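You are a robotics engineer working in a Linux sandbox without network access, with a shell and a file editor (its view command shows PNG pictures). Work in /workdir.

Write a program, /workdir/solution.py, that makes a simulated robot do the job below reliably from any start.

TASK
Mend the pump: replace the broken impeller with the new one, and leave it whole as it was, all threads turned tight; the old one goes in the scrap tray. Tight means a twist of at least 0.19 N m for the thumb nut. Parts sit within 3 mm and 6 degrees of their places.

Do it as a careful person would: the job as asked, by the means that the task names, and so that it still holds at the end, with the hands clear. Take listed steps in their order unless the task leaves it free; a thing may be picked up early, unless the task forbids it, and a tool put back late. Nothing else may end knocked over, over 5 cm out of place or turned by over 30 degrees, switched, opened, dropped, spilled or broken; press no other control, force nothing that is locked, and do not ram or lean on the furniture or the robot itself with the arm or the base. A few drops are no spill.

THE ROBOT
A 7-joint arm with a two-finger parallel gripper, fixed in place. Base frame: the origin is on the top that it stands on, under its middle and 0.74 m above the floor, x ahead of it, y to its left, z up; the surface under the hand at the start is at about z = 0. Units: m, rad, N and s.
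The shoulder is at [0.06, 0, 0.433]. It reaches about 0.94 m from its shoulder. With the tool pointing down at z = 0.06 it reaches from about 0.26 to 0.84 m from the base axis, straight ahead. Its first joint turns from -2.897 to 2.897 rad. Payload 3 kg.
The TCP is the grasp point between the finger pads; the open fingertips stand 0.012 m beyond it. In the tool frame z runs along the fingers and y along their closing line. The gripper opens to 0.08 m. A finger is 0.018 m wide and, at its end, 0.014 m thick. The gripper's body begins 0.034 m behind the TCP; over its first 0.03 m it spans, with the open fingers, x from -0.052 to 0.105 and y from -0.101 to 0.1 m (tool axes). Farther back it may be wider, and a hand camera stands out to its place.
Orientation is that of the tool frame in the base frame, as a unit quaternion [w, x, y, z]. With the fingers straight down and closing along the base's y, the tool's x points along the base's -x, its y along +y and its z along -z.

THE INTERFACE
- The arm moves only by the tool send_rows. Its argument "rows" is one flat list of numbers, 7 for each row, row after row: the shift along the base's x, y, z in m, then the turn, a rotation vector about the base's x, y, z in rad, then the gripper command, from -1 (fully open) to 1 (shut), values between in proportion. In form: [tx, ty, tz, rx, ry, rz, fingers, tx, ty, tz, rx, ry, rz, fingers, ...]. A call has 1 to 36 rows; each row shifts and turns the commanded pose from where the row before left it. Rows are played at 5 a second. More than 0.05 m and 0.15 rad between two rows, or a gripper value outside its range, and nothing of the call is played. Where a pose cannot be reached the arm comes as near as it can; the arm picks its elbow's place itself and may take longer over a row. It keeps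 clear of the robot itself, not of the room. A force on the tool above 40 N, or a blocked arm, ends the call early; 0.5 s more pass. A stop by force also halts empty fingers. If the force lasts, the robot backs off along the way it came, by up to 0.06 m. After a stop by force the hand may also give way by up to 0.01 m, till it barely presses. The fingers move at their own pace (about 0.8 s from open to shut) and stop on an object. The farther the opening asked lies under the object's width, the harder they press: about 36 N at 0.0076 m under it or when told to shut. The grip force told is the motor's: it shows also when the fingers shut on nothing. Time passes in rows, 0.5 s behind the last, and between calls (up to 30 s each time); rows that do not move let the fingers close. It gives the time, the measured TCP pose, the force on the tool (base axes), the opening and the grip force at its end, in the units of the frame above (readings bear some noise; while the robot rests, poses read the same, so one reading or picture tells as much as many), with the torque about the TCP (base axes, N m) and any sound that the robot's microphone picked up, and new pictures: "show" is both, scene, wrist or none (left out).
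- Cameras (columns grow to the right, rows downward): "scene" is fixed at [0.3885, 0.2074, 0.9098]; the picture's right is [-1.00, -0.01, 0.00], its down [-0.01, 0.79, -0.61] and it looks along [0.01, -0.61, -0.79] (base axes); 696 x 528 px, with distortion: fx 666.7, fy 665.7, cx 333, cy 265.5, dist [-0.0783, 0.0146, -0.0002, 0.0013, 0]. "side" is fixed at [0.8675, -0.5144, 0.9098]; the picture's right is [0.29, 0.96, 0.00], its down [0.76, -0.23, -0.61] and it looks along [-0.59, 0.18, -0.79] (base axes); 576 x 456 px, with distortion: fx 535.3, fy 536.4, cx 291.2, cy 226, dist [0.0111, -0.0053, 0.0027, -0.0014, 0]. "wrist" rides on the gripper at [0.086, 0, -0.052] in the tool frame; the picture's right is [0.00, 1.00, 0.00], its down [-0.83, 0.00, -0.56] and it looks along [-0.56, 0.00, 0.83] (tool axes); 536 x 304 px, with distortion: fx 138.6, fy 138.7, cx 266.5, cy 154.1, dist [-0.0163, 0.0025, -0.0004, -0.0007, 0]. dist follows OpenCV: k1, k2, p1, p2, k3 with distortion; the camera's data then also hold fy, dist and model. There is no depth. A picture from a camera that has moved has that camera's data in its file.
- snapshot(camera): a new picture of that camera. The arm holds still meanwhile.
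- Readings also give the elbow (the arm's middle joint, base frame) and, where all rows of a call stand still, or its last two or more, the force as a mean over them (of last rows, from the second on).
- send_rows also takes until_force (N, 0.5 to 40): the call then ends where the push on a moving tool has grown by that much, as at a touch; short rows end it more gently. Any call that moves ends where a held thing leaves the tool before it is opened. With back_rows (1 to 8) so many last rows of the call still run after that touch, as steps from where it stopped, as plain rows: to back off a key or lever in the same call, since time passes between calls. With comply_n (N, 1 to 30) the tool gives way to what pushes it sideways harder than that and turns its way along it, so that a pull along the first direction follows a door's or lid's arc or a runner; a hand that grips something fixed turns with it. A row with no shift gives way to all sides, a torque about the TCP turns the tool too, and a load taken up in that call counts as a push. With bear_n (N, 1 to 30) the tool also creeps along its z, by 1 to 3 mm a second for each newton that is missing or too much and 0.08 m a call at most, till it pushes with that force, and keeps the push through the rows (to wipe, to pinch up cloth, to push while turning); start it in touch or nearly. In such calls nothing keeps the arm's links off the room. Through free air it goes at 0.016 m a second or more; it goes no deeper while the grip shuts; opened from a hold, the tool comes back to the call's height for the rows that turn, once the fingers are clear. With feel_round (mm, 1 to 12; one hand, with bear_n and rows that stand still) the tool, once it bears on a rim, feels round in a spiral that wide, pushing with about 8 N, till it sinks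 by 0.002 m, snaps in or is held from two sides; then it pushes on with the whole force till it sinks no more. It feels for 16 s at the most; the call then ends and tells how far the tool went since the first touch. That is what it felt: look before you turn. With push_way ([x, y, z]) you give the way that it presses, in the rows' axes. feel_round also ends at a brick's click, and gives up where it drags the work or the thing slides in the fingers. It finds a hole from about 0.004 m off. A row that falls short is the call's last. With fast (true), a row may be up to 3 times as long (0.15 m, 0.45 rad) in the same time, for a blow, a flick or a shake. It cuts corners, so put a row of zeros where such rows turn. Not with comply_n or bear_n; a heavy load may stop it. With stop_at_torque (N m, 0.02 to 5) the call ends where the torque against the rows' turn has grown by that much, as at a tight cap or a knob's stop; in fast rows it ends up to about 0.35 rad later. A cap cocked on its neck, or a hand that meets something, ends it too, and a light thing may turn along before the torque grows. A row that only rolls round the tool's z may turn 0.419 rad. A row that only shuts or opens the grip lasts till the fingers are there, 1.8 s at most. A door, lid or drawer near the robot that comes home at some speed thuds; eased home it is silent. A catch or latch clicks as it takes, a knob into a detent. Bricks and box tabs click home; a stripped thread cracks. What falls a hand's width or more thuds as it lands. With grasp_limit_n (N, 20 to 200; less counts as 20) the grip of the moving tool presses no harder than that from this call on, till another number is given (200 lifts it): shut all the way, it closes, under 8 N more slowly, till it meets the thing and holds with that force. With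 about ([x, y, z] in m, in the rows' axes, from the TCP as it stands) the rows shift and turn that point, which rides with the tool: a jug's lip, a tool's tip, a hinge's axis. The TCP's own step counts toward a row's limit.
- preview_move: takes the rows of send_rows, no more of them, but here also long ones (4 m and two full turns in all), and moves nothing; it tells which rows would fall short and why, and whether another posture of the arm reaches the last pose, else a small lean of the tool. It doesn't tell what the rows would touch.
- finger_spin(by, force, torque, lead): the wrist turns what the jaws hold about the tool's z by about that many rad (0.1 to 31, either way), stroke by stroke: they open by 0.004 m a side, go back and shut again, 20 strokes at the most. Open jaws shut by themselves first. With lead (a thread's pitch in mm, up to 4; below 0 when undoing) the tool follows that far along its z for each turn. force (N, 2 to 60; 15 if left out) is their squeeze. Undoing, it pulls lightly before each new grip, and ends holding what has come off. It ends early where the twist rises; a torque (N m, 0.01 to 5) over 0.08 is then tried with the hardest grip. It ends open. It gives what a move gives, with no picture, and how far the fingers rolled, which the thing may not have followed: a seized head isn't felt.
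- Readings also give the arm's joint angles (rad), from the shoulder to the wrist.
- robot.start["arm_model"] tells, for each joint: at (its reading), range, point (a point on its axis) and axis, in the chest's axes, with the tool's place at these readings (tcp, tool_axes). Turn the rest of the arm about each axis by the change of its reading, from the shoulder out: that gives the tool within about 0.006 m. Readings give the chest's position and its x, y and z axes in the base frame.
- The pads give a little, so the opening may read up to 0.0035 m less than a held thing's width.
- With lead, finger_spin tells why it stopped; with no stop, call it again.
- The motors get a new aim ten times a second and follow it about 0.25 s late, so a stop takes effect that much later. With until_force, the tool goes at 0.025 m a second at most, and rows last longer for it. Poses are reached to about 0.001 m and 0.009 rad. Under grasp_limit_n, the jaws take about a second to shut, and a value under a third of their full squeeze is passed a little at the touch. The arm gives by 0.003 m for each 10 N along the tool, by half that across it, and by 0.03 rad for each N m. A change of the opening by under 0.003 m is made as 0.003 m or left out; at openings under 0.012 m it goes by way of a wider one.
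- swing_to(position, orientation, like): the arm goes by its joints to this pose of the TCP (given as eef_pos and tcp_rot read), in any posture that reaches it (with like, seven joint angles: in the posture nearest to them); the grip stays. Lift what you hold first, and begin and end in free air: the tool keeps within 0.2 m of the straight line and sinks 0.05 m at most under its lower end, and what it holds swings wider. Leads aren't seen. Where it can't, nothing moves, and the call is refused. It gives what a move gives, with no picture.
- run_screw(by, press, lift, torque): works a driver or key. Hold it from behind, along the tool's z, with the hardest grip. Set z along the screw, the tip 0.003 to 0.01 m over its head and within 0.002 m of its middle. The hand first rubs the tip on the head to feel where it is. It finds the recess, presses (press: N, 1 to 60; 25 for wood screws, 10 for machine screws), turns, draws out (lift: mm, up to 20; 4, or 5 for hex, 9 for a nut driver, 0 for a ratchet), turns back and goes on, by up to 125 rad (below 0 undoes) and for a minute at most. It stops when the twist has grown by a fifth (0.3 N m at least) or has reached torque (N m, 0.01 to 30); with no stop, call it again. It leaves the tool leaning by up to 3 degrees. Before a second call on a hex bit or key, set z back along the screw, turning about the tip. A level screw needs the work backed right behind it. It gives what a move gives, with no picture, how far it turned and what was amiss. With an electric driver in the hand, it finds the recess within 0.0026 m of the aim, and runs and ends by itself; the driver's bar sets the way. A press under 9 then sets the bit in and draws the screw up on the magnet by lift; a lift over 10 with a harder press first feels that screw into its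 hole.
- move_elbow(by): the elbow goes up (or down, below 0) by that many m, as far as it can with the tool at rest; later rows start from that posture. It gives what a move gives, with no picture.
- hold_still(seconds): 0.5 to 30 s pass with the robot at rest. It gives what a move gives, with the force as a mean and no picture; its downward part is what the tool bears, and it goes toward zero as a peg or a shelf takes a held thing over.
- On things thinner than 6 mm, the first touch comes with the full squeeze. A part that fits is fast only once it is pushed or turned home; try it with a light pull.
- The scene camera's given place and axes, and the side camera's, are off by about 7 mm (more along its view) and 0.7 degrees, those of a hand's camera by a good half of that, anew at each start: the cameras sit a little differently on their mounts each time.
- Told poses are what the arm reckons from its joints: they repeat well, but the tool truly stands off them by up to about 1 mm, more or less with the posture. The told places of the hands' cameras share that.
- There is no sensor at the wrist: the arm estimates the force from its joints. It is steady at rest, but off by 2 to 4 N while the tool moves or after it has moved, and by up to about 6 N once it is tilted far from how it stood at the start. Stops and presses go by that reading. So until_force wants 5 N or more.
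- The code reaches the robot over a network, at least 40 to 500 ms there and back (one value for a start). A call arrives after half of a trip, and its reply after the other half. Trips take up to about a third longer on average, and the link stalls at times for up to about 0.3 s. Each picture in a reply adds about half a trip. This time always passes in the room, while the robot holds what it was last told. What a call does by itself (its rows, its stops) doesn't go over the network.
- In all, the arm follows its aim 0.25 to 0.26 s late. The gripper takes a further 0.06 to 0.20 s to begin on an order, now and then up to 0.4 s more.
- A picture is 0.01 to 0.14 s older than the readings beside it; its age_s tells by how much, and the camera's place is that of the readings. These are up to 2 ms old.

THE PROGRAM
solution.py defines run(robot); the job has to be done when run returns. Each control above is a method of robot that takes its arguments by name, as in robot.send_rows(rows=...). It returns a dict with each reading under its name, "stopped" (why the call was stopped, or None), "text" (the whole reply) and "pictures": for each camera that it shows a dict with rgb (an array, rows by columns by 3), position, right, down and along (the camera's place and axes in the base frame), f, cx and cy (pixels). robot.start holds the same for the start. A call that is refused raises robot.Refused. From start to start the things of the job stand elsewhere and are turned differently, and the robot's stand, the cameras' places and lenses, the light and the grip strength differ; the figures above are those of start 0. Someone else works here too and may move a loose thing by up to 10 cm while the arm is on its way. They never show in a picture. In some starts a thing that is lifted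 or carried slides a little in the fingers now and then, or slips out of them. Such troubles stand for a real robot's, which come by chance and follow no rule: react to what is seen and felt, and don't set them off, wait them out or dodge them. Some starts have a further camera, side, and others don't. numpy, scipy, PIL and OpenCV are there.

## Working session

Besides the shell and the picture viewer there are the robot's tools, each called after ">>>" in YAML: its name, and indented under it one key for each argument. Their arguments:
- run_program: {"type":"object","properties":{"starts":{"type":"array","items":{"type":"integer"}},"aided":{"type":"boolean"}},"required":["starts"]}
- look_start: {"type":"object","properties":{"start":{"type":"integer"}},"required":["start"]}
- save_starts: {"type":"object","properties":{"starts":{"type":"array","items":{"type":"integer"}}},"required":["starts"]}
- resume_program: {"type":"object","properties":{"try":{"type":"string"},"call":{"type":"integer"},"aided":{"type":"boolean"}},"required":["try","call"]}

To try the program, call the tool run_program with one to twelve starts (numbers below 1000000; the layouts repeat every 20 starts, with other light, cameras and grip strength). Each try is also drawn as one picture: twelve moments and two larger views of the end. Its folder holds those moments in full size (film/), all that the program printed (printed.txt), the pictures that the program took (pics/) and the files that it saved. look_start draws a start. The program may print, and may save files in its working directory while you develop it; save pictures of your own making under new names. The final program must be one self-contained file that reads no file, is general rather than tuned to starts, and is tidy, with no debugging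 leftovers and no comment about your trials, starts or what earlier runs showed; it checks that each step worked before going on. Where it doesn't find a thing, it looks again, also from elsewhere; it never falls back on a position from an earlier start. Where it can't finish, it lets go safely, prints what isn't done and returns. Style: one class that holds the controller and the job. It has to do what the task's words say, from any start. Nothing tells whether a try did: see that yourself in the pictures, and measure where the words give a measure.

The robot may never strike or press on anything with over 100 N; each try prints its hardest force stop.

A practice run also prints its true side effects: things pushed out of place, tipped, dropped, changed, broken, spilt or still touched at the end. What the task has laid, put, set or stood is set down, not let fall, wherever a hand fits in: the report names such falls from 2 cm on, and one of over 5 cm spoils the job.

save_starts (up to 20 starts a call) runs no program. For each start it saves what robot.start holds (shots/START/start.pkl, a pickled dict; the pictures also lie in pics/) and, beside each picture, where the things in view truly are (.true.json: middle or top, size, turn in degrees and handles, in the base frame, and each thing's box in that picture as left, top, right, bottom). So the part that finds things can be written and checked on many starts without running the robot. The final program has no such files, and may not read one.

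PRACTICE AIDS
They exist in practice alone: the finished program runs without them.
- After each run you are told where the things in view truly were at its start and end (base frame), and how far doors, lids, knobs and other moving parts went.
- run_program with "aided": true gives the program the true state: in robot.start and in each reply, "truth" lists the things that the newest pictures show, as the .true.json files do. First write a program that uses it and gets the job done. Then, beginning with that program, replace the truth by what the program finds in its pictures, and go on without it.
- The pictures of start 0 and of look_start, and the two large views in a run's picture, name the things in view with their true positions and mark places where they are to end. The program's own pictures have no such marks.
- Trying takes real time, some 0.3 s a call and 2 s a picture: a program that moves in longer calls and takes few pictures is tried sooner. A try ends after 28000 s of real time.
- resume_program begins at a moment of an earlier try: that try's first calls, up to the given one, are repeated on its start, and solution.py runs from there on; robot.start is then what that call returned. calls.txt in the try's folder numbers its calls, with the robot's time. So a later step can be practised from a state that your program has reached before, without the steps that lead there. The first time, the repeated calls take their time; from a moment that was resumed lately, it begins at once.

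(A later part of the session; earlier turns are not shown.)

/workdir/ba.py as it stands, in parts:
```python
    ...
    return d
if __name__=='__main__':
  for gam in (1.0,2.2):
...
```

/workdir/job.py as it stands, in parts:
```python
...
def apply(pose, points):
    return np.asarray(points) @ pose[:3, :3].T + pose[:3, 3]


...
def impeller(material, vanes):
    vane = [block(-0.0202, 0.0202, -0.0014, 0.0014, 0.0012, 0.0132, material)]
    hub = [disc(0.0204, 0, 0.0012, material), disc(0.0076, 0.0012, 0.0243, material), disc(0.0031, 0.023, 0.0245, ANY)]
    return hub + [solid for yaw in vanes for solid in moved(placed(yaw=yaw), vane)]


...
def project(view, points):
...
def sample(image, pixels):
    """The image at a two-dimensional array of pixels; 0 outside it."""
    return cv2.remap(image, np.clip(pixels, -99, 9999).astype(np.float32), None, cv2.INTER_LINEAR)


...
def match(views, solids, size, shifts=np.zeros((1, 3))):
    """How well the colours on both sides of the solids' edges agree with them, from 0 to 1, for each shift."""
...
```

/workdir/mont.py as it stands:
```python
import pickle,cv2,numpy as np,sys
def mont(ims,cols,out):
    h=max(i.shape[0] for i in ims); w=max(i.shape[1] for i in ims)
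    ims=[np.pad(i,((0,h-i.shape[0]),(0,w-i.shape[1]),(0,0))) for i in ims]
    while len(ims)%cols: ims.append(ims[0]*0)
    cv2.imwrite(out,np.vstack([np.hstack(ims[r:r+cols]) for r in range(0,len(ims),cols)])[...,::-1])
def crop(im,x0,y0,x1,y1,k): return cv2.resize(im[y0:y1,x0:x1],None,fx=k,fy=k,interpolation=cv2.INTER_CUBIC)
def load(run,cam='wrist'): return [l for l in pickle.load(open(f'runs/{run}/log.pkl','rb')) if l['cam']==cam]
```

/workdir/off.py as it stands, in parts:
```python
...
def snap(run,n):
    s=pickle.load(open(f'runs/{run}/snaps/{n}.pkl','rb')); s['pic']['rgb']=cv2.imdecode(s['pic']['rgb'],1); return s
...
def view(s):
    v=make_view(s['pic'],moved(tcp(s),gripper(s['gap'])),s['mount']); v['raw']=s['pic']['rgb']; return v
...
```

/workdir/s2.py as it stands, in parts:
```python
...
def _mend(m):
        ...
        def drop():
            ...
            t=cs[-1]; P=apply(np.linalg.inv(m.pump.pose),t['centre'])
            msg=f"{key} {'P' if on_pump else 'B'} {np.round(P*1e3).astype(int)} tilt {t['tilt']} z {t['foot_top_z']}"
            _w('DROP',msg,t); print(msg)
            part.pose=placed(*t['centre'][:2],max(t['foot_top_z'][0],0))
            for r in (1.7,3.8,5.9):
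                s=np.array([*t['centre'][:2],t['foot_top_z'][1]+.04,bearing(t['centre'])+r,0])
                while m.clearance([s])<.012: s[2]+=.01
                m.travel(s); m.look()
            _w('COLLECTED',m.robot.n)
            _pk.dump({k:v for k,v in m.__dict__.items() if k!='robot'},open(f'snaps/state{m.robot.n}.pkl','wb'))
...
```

>>> run_program:
  starts: [36,37,38,39,21,22,23,24,25,26,30,34]
  aided: true

```text
start 36: the program ran to its end; ended at 574 s after 394 calls; force stops 0; side effects: none; picture: runs/018_start36/film.png
truly, at the start (base frame, m): new impeller middle [0.124, -0.259, 0.013], turned -104.0 degrees; pump housing middle [0.18, -0.457, 0.09], turned 135.0 degrees; thumb nut middle [0.208, -0.505, 0.091], turned 135.0 degrees; thumb nut middle [0.132, -0.429, 0.091], turned 135.0 degrees; scrap top [0.02, -0.34, 0.004], turned -6.0 degrees; scrap tray middle [0.02, -0.34, 0.013], turned -6.0 degrees; leaflet middle [-0.018, -0.727, 0.133], turned 127.0 degrees
truly, at the end (base frame, m): new impeller middle [0.207, -0.379, 0.013], turned 35.0 degrees; pump housing middle [0.332, -0.62, 0.03], turned 75.0 degrees; thumb nut middle [0.228, -0.432, 0.02], turned 162.0 degrees; thumb nut middle [0.363, -0.308, 0.011], turned 87.0 degrees; broken impeller middle [0.35, -0.466, 0.013], turned -92.0 degrees; scrap top [0.02, -0.34, 0.004], turned -6.0 degrees; scrap tray middle [0.02, -0.34, 0.013], turned -6.0 degrees; leaflet middle [-0.018, -0.727, 0.133], turned 127.0 degrees
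nut B [ -23 -249   11] tilt 84 z [-0.007, 0.03]
nut P [-16 -67  20] tilt 60 z [-0.008, 0.049]
new B [ 36 -88  13] tilt 124 z [-0.017, 0.044]

start 37: the program ran to its end; ended at 489 s after 313 calls; force stops 0; side effects: dp worn was dropped, not set down; picture: runs/018_start37/film.png
truly, at the start (base frame, m): new impeller middle [0.349, -0.206, 0.013], turned 8.0 degrees; pump housing middle [0.55, -0.146, 0.09], turned 180.0 degrees; thumb nut middle [0.604, -0.16, 0.091], turned 180.0 degrees; thumb nut middle [0.496, -0.16, 0.091], turned 180.0 degrees; scrap top [0.278, -0.097, 0.004], turned -9.0 degrees; scrap tray middle [0.278, -0.097, 0.013], turned -9.0 degrees; leaflet middle [0.386, -0.459, 0.133], turned 174.0 degrees
truly, at the end (base frame, m): new impeller middle [0.557, -0.352, 0.013], turned -67.0 degrees; pump housing middle [0.595, -0.016, 0.03], turned -90.0 degrees; thumb nut middle [0.656, 0.06, 0.011], turned 160.0 degrees; thumb nut middle [0.386, 0.056, 0.012], turned 76.0 degrees; broken impeller middle [0.689, 0.079, 0.013], turned -23.0 degrees; scrap top [0.278, -0.097, 0.004], turned -9.0 degrees; scrap tray middle [0.278, -0.097, 0.013], turned -9.0 degrees
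nut B [ 168 -215   12] tilt 84 z [-0.009, 0.032]
broken B [-133 -242   13] tilt 0 z [0.0, 0.025]
nut P [-102 -223   11] tilt 84 z [-0.007, 0.03]
new P [ -9 191  13] tilt 124 z [-0.017, 0.044]
housing B [ -42 -146   30] tilt 0 z [0.0, 0.06]

start 38: the program ran to its end; ended at 504 s after 313 calls; force stops 0; side effects: dp worn was dropped, not set down; picture: runs/018_start38/film.png
truly, at the start (base frame, m): new impeller middle [0.308, -0.338, 0.013], turned 32.0 degrees; pump housing middle [0.392, -0.457, 0.09], turned 135.0 degrees; thumb nut middle [0.42, -0.505, 0.091], turned 135.0 degrees; thumb nut middle [0.344, -0.429, 0.091], turned 135.0 degrees; scrap top [0.262, -0.158, 0.004], turned 149.0 degrees; scrap tray middle [0.262, -0.158, 0.013], turned 149.0 degrees; leaflet middle [0.097, -0.676, 0.133], turned 123.0 degrees
truly, at the end (base frame, m): new impeller middle [0.543, -0.474, 0.013], turned 146.0 degrees; pump housing middle [0.545, -0.384, 0.03], turned -173.0 degrees; thumb nut middle [0.518, -0.478, 0.012], turned 170.0 degrees; thumb nut middle [0.338, -0.22, 0.025], turned -166.0 degrees; broken impeller middle [0.401, -0.33, 0.012], turned -32.0 degrees; scrap top [0.262, -0.158, 0.004], turned 149.0 degrees; scrap tray middle [0.262, -0.158, 0.013], turned 149.0 degrees
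nut B [ 205 -142   25] tilt 180 z [0.0, 0.05]
new B [-103  -91   13] tilt 124 z [-0.017, 0.044]
nut P [-105  -88   12] tilt 84 z [-0.009, 0.032]
broken P [  82 -109   12] tilt 117 z [-0.017, 0.041]
housing B [ -57 -173   30] tilt 0 z [0.0, 0.06]

start 39: the program ran to its end; ended at 500 s after 318 calls; force stops 0; side effects: dp worn was dropped, not set down; picture: runs/018_start39/film.png
truly, at the start (base frame, m): new impeller middle [0.295, -0.368, 0.013], turned 50.0 degrees; pump housing middle [0.321, -0.528, 0.09], turned 135.0 degrees; thumb nut middle [0.349, -0.576, 0.091], turned 135.0 degrees; thumb nut middle [0.273, -0.499, 0.091], turned 135.0 degrees; scrap top [0.153, -0.223, 0.004], turned 133.0 degrees; scrap tray middle [0.153, -0.223, 0.013], turned 133.0 degrees
truly, at the end (base frame, m): new impeller middle [0.481, -0.626, 0.013], turned 40.0 degrees; pump housing middle [0.464, -0.521, 0.03], turned 166.0 degrees; thumb nut middle [0.446, -0.672, 0.012], turned -120.0 degrees; thumb nut middle [0.46, -0.307, 0.011], turned -180.0 degrees; broken impeller middle [0.64, -0.406, 0.013], turned -131.0 degrees; scrap top [0.153, -0.223, 0.004], turned 133.0 degrees; leaflet middle [0.052, -0.678, 0.133], turned 116.0 degrees; scrap tray middle [0.153, -0.223, 0.013], turned 133.0 degrees
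nut B [  59 -268   11] tilt 84 z [-0.007, 0.03]
new B [-182  -58   13] tilt 0 z [0.0, 0.025]
nut P [-190   -1   12] tilt 84 z [-0.009, 0.032]
broken P [-139 -326   13] tilt 0 z [0.0, 0.025]
housing B [ -96 -120   30] tilt 0 z [0.0, 0.06]

start 21: the program ran to its end; ended at 542 s after 329 calls; force stops 0; side effects: dp worn was dropped, not set down; picture: runs/018_start21/film.png
truly, at the start (base frame, m): new impeller middle [0.387, 0.311, 0.013], turned 56.0 degrees; pump housing middle [0.563, 0.286, 0.09], turned -135.0 degrees; thumb nut middle [0.611, 0.314, 0.091], turned -135.0 degrees; thumb nut middle [0.535, 0.238, 0.091], turned -135.0 degrees; scrap top [0.425, 0.121, 0.004], turned -122.0 degrees
truly, at the end (base frame, m): new impeller middle [0.618, 0.349, 0.027], turned 13.0 degrees; pump housing middle [0.333, 0.258, 0.03], turned -70.0 degrees; thumb nut middle [0.443, 0.453, 0.011], turned -119.0 degrees; thumb nut middle [0.434, 0.481, 0.011], turned 63.0 degrees; broken impeller middle [0.433, 0.392, 0.012], turned -165.0 degrees; scrap top [0.425, 0.121, 0.004], turned -122.0 degrees; scrap tray middle [0.425, 0.121, 0.013], turned -122.0 degrees; leaflet middle [0.695, -0.002, 0.133], turned -139.0 degrees
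nut B [ -48 -243   11] tilt 84 z [-0.007, 0.03]
new B [-85 -20  27] tilt 0 z [0.014, 0.039]
nut P [ -35 -218   11] tilt 84 z [-0.007, 0.03]
broken P [  15 -182   12] tilt 117 z [-0.017, 0.041]
housing B [ 181 -158   30] tilt 0 z [0.0, 0.06]

start 22: the program ran to its end; ended at 813 s after 506 calls; force stops 0; side effects: none; picture: runs/018_start22/film.png
truly, at the start (base frame, m): new impeller middle [0.217, -0.316, 0.013], turned 126.0 degrees; pump housing middle [0.321, -0.457, 0.09], turned 135.0 degrees; thumb nut middle [0.349, -0.505, 0.091], turned 135.0 degrees; thumb nut middle [0.273, -0.429, 0.091], turned 135.0 degrees; scrap top [0.005, -0.274, 0.004], turned 124.0 degrees
truly, at the end (base frame, m): new impeller middle [0.484, -0.444, 0.013], turned 148.0 degrees; pump housing middle [0.457, -0.269, 0.03], turned 175.0 degrees; thumb nut middle [0.346, -0.288, 0.011], turned -148.0 degrees; thumb nut middle [0.375, -0.134, 0.011], turned -134.0 degrees; broken impeller middle [0.576, -0.387, 0.012], turned -58.0 degrees; scrap top [0.005, -0.274, 0.004], turned 124.0 degrees
nut B [ 191 -280   11] tilt 84 z [-0.007, 0.03]
new B [ -46 -110   13] tilt 0 z [0.0, 0.025]
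housing P [  37 -243   30] tilt 0 z [0.0, 0.06]

start 23: the program ran to its end; ended at 564 s after 323 calls; force stops 0; side effects: dp worn was dropped, not set down; picture: runs/018_start23/film.png
truly, at the start (base frame, m): new impeller middle [0.189, 0.413, 0.013], turned 115.0 degrees; pump housing middle [0.351, 0.498, 0.09], turned -135.0 degrees; thumb nut middle [0.399, 0.526, 0.091], turned -135.0 degrees; thumb nut middle [0.322, 0.45, 0.091], turned -135.0 degrees; scrap top [0.107, 0.321, 0.004], turned -147.0 degrees; leaflet middle [0.649, 0.264, 0.133], turned -141.0 degrees
truly, at the end (base frame, m): new impeller middle [0.195, 0.612, 0.013], turned 124.0 degrees; pump housing middle [0.246, 0.577, 0.023], turned -88.0 degrees; thumb nut middle [0.308, 0.554, 0.011], turned 107.0 degrees; thumb nut middle [0.226, 0.468, 0.012], turned 23.0 degrees; broken impeller middle [0.448, 0.579, 0.013], turned -74.0 degrees; scrap top [0.107, 0.321, 0.004], turned -147.0 degrees; scrap tray middle [0.107, 0.321, 0.013], turned -147.0 degrees
nut B [109 -83  12] tilt 84 z [-0.009, 0.032]
new B [  15 -140   13] tilt 0 z [0.0, 0.025]
nut P [-39  -2  85] tilt 0 z [0.06, 0.11]
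broken B [-127   -3   13] tilt 0 z [0.0, 0.025]
housing P [  17 -145   23] tilt 127 z [-0.058, 0.104]

start 24: the program ran to its end; ended at 498 s after 314 calls; force stops 0; side effects: dp worn was dropped, not set down; picture: runs/018_start24/film.png
truly, at the start (base frame, m): new impeller middle [0.466, 0.122, 0.013], turned 177.0 degrees; pump housing middle [0.563, 0.286, 0.09], turned -135.0 degrees; thumb nut middle [0.611, 0.314, 0.091], turned -135.0 degrees; thumb nut middle [0.535, 0.238, 0.091], turned -135.0 degrees; scrap top [0.354, -0.007, 0.004], turned -133.0 degrees; scrap tray middle [0.354, -0.007, 0.013], turned -133.0 degrees; leaflet middle [0.808, 0.083, 0.133], turned -145.0 degrees
truly, at the end (base frame, m): new impeller middle [0.549, 0.387, 0.013], turned 39.0 degrees; pump housing middle [0.697, 0.52, 0.03], turned -103.0 degrees; thumb nut middle [0.634, 0.331, 0.039], turned -175.0 degrees; thumb nut middle [0.261, 0.402, 0.011], turned 33.0 degrees; broken impeller middle [0.457, 0.406, 0.013], turned -104.0 degrees; scrap top [0.354, -0.007, 0.004], turned -133.0 degrees
nut B [ 132 -308   11] tilt 83 z [-0.008, 0.03]
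new B [-61 -94  13] tilt 0 z [0.0, 0.025]
nut P [-81   6  39] tilt 0 z [0.014, 0.064]
broken P [  -9 -173   13] tilt 0 z [0.0, 0.025]
housing B [-260  -84   30] tilt 0 z [0.0, 0.06]

start 25: the program ran to its end; ended at 489 s after 291 calls; force stops 0; side effects: dp worn was dropped, not set down; picture: runs/018_start25/film.png
truly, at the start (base frame, m): new impeller middle [0.345, -0.329, 0.013], turned 151.0 degrees; pump housing middle [0.25, -0.457, 0.09], turned 135.0 degrees; thumb nut middle [0.279, -0.505, 0.091], turned 135.0 degrees; thumb nut middle [0.202, -0.429, 0.091], turned 135.0 degrees; broken impeller middle [0.24, -0.467, 0.077], turned 135.0 degrees; scrap top [0.032, -0.205, 0.004], turned 140.0 degrees; leaflet middle [0.044, -0.648, 0.133], turned 116.0 degrees; scrap tray middle [0.032, -0.205, 0.013], turned 140.0 degrees
truly, at the end (base frame, m): new impeller middle [0.374, -0.652, 0.013], turned 58.0 degrees; pump housing middle [0.495, -0.527, 0.03], turned 90.0 degrees; thumb nut middle [0.43, -0.314, 0.011], turned 51.0 degrees; thumb nut middle [0.318, -0.387, 0.011], turned 126.0 degrees; broken impeller middle [0.412, -0.512, 0.012], turned 95.0 degrees; leaflet middle [0.044, -0.648, 0.133], turned 116.0 degrees; scrap tray middle [0.032, -0.205, 0.013], turned 140.0 degrees
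nut B [ -16 -115   11] tilt 84 z [-0.007, 0.03]
new B [-225   36   13] tilt 124 z [-0.017, 0.044]
nut P [   3 -111   11] tilt 84 z [-0.007, 0.03]
broken P [-152  -90   12] tilt 117 z [-0.017, 0.041]
03, until_force=6) or before - self.stance[2] < 0.003:
           ~~~~~~~~~^^^^^^^^^^^^^^^^^^^^^^^^^^^^^^^^^^^
  File "solution.py", line 431, in move
    if self.send(steps, **options):
       ~~~~~~~~~^^^^^^^^^^^^^^^^^^
  File "solution.py", line 410, in send
    self.reading = self.robot.send_rows(rows=rows, **options)
                   ~~~~~~~~~~~~~~~~~~~~^^^^^^^^^^^^^^^^^^^^^^
  File "solution.py", line 816, in call
    r=f(**kw); s.n+=1
           ~~~~~~~~~~~~^^
Refused: row 1 steps farther than a row can; nothing moved

start 26: the program ran to its end; ended at 732 s after 419 calls; force stops 0; side effects: dp worn was dropped, not set down; picture: runs/018_start26/film.png
truly, at the start (base frame, m): new impeller middle [0.484, -0.298, 0.013], turned -60.0 degrees; pump housing middle [0.5, -0.096, 0.09], turned 180.0 degrees; thumb nut middle [0.554, -0.11, 0.091], turned 180.0 degrees; thumb nut middle [0.446, -0.11, 0.091], turned 180.0 degrees; scrap top [0.186, -0.181, 0.004], turned 146.0 degrees; leaflet middle [0.507, -0.486, 0.133], turned 175.0 degrees; scrap tray middle [0.186, -0.181, 0.013], turned 146.0 degrees
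truly, at the end (base frame, m): new impeller middle [0.409, -0.269, 0.013], turned -18.0 degrees; pump housing middle [0.62, 0.13, 0.023], turned 174.0 degrees; thumb nut middle [0.66, -0.262, 0.011], turned -128.0 degrees; thumb nut middle [0.408, 0.144, 0.011], turned -100.0 degrees; broken impeller middle [0.466, 0.093, 0.012], turned 103.0 degrees; scrap top [0.186, -0.181, 0.004], turned 146.0 degrees
nut B [  92 -254   11] tilt 84 z [-0.007, 0.03]
new B [ 93 159  13] tilt 124 z [-0.017, 0.044]
broken B [ -4 -88  12] tilt 117 z [-0.017, 0.041]
housing P [-120 -239   23] tilt 127 z [-0.058, 0.104]

start 30: the program ran to its end; ended at 684 s after 381 calls; force stops 0; side effects: dp worn was dropped, not set down; picture: runs/018_start30/film.png
truly, at the start (base frame, m): new impeller middle [0.235, -0.379, 0.013], turned 147.0 degrees; pump housing middle [0.392, -0.457, 0.09], turned 135.0 degrees; thumb nut middle [0.42, -0.505, 0.091], turned 135.0 degrees; thumb nut middle [0.344, -0.429, 0.091], turned 135.0 degrees; scrap top [0.27, -0.169, 0.004], turned 124.0 degrees; leaflet middle [0.056, -0.576, 0.133], turned 123.0 degrees; scrap tray middle [0.27, -0.169, 0.013], turned 124.0 degrees
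truly, at the end (base frame, m): new impeller middle [0.271, -0.27, 0.022], turned 63.0 degrees; pump housing middle [0.544, -0.275, 0.03], turned -68.0 degrees; thumb nut middle [0.484, -0.362, 0.012], turned -97.0 degrees; thumb nut middle [0.606, -0.376, 0.011], turned -23.0 degrees; broken impeller middle [0.516, -0.599, 0.012], turned -5.0 degrees; scrap top [0.27, -0.169, 0.004], turned 124.0 degrees; scrap tray middle [0.27, -0.169, 0.013], turned 124.0 degrees
nut B [ -93 -222   11] tilt 84 z [-0.007, 0.03]
broken B [-188   -1   12] tilt 117 z [-0.017, 0.041]
nut P [   3 -146   12] tilt 84 z [-0.009, 0.032]
new P [218 -60  22] tilt 48 z [-0.006, 0.05]
housing B [  22 -250   30] tilt 0 z [0.0, 0.06]

start 34: the program ran to its end; ended at 582 s after 313 calls; force stops 0; side effects: none; picture: runs/018_start34/film.png
truly, at the start (base frame, m): new impeller middle [0.296, -0.018, 0.013], turned 46.0 degrees; pump housing middle [0.45, -0.146, 0.09], turned 180.0 degrees; thumb nut middle [0.504, -0.16, 0.091], turned 180.0 degrees; thumb nut middle [0.396, -0.16, 0.091], turned 180.0 degrees; broken impeller middle [0.45, -0.16, 0.077], turned 180.0 degrees; scrap top [0.255, -0.196, 0.004], turned 134.0 degrees; scrap tray middle [0.255, -0.196, 0.013], turned 134.0 degrees
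truly, at the end (base frame, m): new impeller middle [0.541, -0.41, 0.013], turned -95.0 degrees; pump housing middle [0.52, -0.029, 0.042], turned 134.0 degrees; thumb nut middle [0.466, -0.148, 0.089], turned -130.0 degrees; thumb nut middle [0.293, 0.098, 0.011], turned 31.0 degrees; broken impeller middle [0.565, 0.052, 0.012], turned -2.0 degrees; scrap top [0.255, -0.196, 0.004], turned 134.0 degrees; scrap tray middle [0.255, -0.196, 0.013], turned 134.0 degrees
nut B [ 159 -255   11] tilt 84 z [-0.007, 0.03]
broken B [ -59 -144   12] tilt 117 z [-0.017, 0.041]
nut P [-17 -11  89] tilt 0 z [0.064, 0.114]
new B [-96 250  13] tilt 126 z [-0.017, 0.044]
housing P [ -69 -131   42] tilt 90 z [-0.02, 0.105]
```

```bash
cd /workdir
cat > drops.py <<'E'
import re,glob,ast
from off import *
def drops():
    out=[]
    for f in sorted(glob.glob('runs/018_*/log.txt')):
        run=f.split('/')[1]; cur=None
        for l in open(f):
            if l.startswith('COLLECT '): cur=dict(run=run,name=l[8:l.index(' call')],far=[],near=[],t=None)
            elif cur and (m:=re.match(r'#(\d+) snap',l)): cur['near' if cur['t'] else 'far'].append(int(m[1]))
            elif l.startswith('DROP') and cur: cur['t']=ast.literal_eval(l[l.index('{'):]); cur['msg']=l[5:l.index('{')]
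            elif l.startswith('COLLECTED') and cur: cur['call']=int(l.split()[1]); out.append(cur); cur=None
    return out
if __name__=='__main__':
    D=drops()
    for i,d in enumerate(D): print(i,d['run'],d['call'],d['msg'],len(d['far']),len(d['near']))
    for d in D:
        if d['name']!='broken impeller': continue
        for n in d['far'][-3:]+d['near'][:1]:
            s=snap(d['run'],n); v=view(s); rgb=s['pic']['rgb'].astype(np.float32)+8
            logs=np.log(rgb); tone=np.dstack([logs.mean(2), logs[...,0]-logs[...,1], logs[...,2]-logs[...,1]])
            tone-=np.median(tone[(tone[...,1]<0)&(tone[...,1]+tone[...,2]<-.26)],0)
            a=sample(tone,project(v,np.array(d['t']['centre'])+np.random.uniform(-.005,.005,(1,50,3))))[0]
            P=s['poses'][0]; b=sample(tone,project(v,apply(P,[(x,y,.013) for x in (-.075,.075) for y in np.linspace(-.05,.05,9)])[None]))[0]
            print(d['run'][4:],s['cam'],np.median(a,0).round(2),np.median(b,0).round(2))
E
python drops.py
```

```text
0 018_start21 225 nut B [ -48 -243   11] tilt 84 z [-0.007, 0.03]  6 3
1 018_start21 253 new B [-85 -20  27] tilt 0 z [0.014, 0.039]  6 3
2 018_start21 277 nut P [ -35 -218   11] tilt 84 z [-0.007, 0.03]  6 3
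3 018_start21 301 broken P [  15 -182   12] tilt 117 z [-0.017, 0.041]  6 3
4 018_start21 329 housing B [ 181 -158   30] tilt 0 z [0.0, 0.06]  6 3
5 018_start22 222 nut B [ 191 -280   11] tilt 84 z [-0.007, 0.03]  6 3
6 018_start22 482 new B [ -46 -110   13] tilt 0 z [0.0, 0.025]  6 3
7 018_start22 506 housing P [  37 -243   30] tilt 0 z [0.0, 0.06]  6 3
8 018_start23 209 nut B [109 -83  12] tilt 84 z [-0.009, 0.032]  6 3
9 018_start23 237 new B [  15 -140   13] tilt 0 z [0.0, 0.025]  6 3
10 018_start23 270 nut P [-39  -2  85] tilt 0 z [0.06, 0.11]  6 3
11 018_start23 298 broken B [-127   -3   13] tilt 0 z [0.0, 0.025]  6 3
12 018_start23 323 housing P [  17 -145   23] tilt 127 z [-0.058, 0.104]  6 3
13 018_start24 209 nut B [ 132 -308   11] tilt 83 z [-0.008, 0.03]  6 3
14 018_start24 237 new B [-61 -94  13] tilt 0 z [0.0, 0.025]  6 3
15 018_start24 261 nut P [-81   6  39] tilt 0 z [0.014, 0.064]  6 3
16 018_start24 285 broken P [  -9 -173   13] tilt 0 z [0.0, 0.025]  6 3
17 018_start24 314 housing B [-260  -84   30] tilt 0 z [0.0, 0.06]  6 3
18 018_start25 209 nut B [ -16 -115   11] tilt 84 z [-0.007, 0.03]  6 3
19 018_start25 237 new B [-225   36   13] tilt 124 z [-0.017, 0.044]  6 3
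20 018_start25 261 nut P [   3 -111   11] tilt 84 z [-0.007, 0.03]  6 3
21 018_start25 285 broken P [-152  -90   12] tilt 117 z [-0.017, 0.041]  6 3
22 018_start26 209 nut B [  92 -254   11] tilt 84 z [-0.007, 0.03]  6 3
23 018_start26 237 new B [ 93 159  13] tilt 124 z [-0.017, 0.044]  6 3
24 018_start26 395 broken B [ -4 -88  12] tilt 117 z [-0.017, 0.041]  6 3
25 018_start26 419 housing P [-120 -239   23] tilt 127 z [-0.058, 0.104]  6 3
26 018_start30 235 nut B [ -93 -222   11] tilt 84 z [-0.007, 0.03]  6 3
27 018_start30 305 broken B [-188   -1   12] tilt 117 z [-0.017, 0.041]  6 3
28 018_start30 329 nut P [   3 -146   12] tilt 84 z [-0.009, 0.032]  6 3
29 018_start30 353 new P [218 -60  22] tilt 48 z [-0.006, 0.05]  6 3
30 018_start30 381 housing B [  22 -250   30] tilt 0 z [0.0, 0.06]  6 3
31 018_start34 209 nut B [ 159 -255   11] tilt 84 z [-0.007, 0.03]  6 3
32 018_start34 237 broken B [ -59 -144   12] tilt 117 z [-0.017, 0.041]  6 3
33 018_start34 261 nut P [-17 -11  89] tilt 0 z [0.064, 0.114]  6 3
34 018_start34 289 new B [-96 250  13] tilt 126 z [-0.017, 0.044]  6 3
35 018_start34 313 housing P [ -69 -131   42] tilt 90 z [-0.02, 0.105]  6 3
36 018_start36 267 nut B [ -23 -249   11] tilt 84 z [-0.007, 0.03]  6 3
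37 018_start36 324 nut P [-16 -67  20] tilt 60 z [-0.008, 0.049]  6 3
38 018_start36 353 new B [ 36 -88  13] tilt 124 z [-0.017, 0.044]  6 3
39 018_start37 209 nut B [ 168 -215   12] tilt 84 z [-0.009, 0.032]  6 3
40 018_start37 237 broken B [-133 -242   13] tilt 0 z [0.0, 0.025]  6 3
41 018_start37 261 nut P [-102 -223   11] tilt 84 z [-0.007, 0.03]  6 3
42 018_start37 285 new P [ -9 191  13] tilt 124 z [-0.017, 0.044]  6 3
43 018_start37 313 housing B [ -42 -146   30] tilt 0 z [0.0, 0.06]  6 3
44 018_start38 209 nut B [ 205 -142   25] tilt 180 z [0.0, 0.05]  6 3
45 018_start38 237 new B [-103  -91   13] tilt 124 z [-0.017, 0.044]  6 3
46 018_start38 261 nut P [-105  -88   12] tilt 84 z [-0.009, 0.032]  6 3
47 018_start38 285 broken P [  82 -109   12] tilt 117 z [-0.017, 0.041]  6 3
48 018_start38 313 housing B [ -57 -173   30] tilt 0 z [0.0, 0.06]  6 3
49 018_start39 209 nut B [  59 -268   11] tilt 84 z [-0.007, 0.03]  6 3
50 018_start39 242 new B [-182  -58   13] tilt 0 z [0.0, 0.025]  6 3
51 018_start39 266 nut P [-190   -1   12] tilt 84 z [-0.009, 0.032]  6 3
52 018_start39 290 broken P [-139 -326   13] tilt 0 z [0.0, 0.025]  6 3
53 018_start39 318 housing B [ -96 -120   30] tilt 0 z [0.0, 0.06]  6 3
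start21 scene [-0.13  0.39 -0.2 ] [ 0.35  0.34 -0.12]
start21 wrist [-0.87  0.42 -0.26] [ 0.26  0.35 -0.16]
start21 side [1.17 0.19 0.17] [1.13 0.19 0.18]
start21 wrist [-0.19  0.39 -0.2 ] [ 0.32  0.34 -0.15]
start23 scene [-0.46  0.39 -0.19] [ 0.33  0.39 -0.2 ]
start23 wrist [-0.68  0.43 -0.26] [ 0.27  0.35 -0.15]
start23 side [-0.46  0.39 -0.24] [ 0.31  0.36 -0.16]
start23 wrist [-0.49  0.4  -0.19] [ 0.18  0.37 -0.16]
start24 scene [-0.27  0.37 -0.18] [ 0.26  0.35 -0.16]
start24 wrist [-0.32  0.41 -0.23] [ 0.37  0.36 -0.19]
start24 side [-0.3   0.41 -0.18] [ 0.38  0.39 -0.18]
start24 wrist [-0.49  0.38 -0.18] [-0.25  0.36 -0.16]
start25 scene [-0.24  0.38 -0.2 ] [ 0.27  0.35 -0.17]
start25 wrist [-0.38  0.37 -0.27] [ 0.3   0.29 -0.15]
start25 side [-0.03  0.21  0.13] [1.   0.18 0.16]
start25 wrist [-0.35  0.38 -0.27] [ 0.31  0.25 -0.15]
start26 scene [-1.01  0.39 -0.24] [ 0.28  0.36 -0.15]
start26 wrist [-0.8   0.43 -0.32] [ 0.33  0.36 -0.14]
start26 side [ 0.05  0.38 -0.18] [ 0.24  0.36 -0.15]
start26 wrist [-0.37  0.39 -0.22] [-0.02  0.37 -0.15]
start30 scene [-0.16  0.39 -0.15] [ 0.23  0.36 -0.17]
start30 wrist [-0.1   0.39 -0.18] [ 0.42  0.36 -0.18]
start30 side [-0.1   0.4  -0.15] [ 0.34  0.39 -0.18]
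start30 wrist [-0.22  0.39 -0.13] [ 0.    0.29 -0.01]
start34 scene [-0.04  0.41 -0.21] [-0.11  0.41 -0.21]
start34 wrist [-0.11  0.38 -0.21] [-0.02  0.38 -0.2 ]
start34 side [-0.13  0.38 -0.22] [-0.11  0.4  -0.24]
start34 wrist [-0.44  0.36 -0.14] [ 0.57  0.34 -0.15]
start37 scene [0. 0. 0.] [ 0.05  0.38 -0.18]
start37 wrist [-0.1   0.33 -0.13] [ 0.07  0.39 -0.18]
start37 side [-0.84  0.33 -0.27] [ 0.12  0.32 -0.1 ]
start37 wrist [-0.18  0.4  -0.19] [ 0.38  0.35 -0.12]
start38 scene [-0.31  0.41 -0.2 ] [ 0.32  0.36 -0.15]
start38 wrist [-0.43  0.41 -0.29] [ 0.37  0.36 -0.17]
start38 side [-0.14  0.39 -0.13] [ 0.34  0.39 -0.19]
start38 wrist [-0.22  0.4  -0.16] [-0.2  0.4 -0.2]
start39 scene [0. 0. 0.] [-0.18  0.37 -0.22]
start39 wrist [-0.64  0.44 -0.35] [ 0.21  0.37 -0.22]
start39 side [-0.1   0.4  -0.21] [ 0.15  0.4  -0.22]
start39 wrist [-0.57  0.38 -0.24] [ 0.    0.35 -0.14]
```

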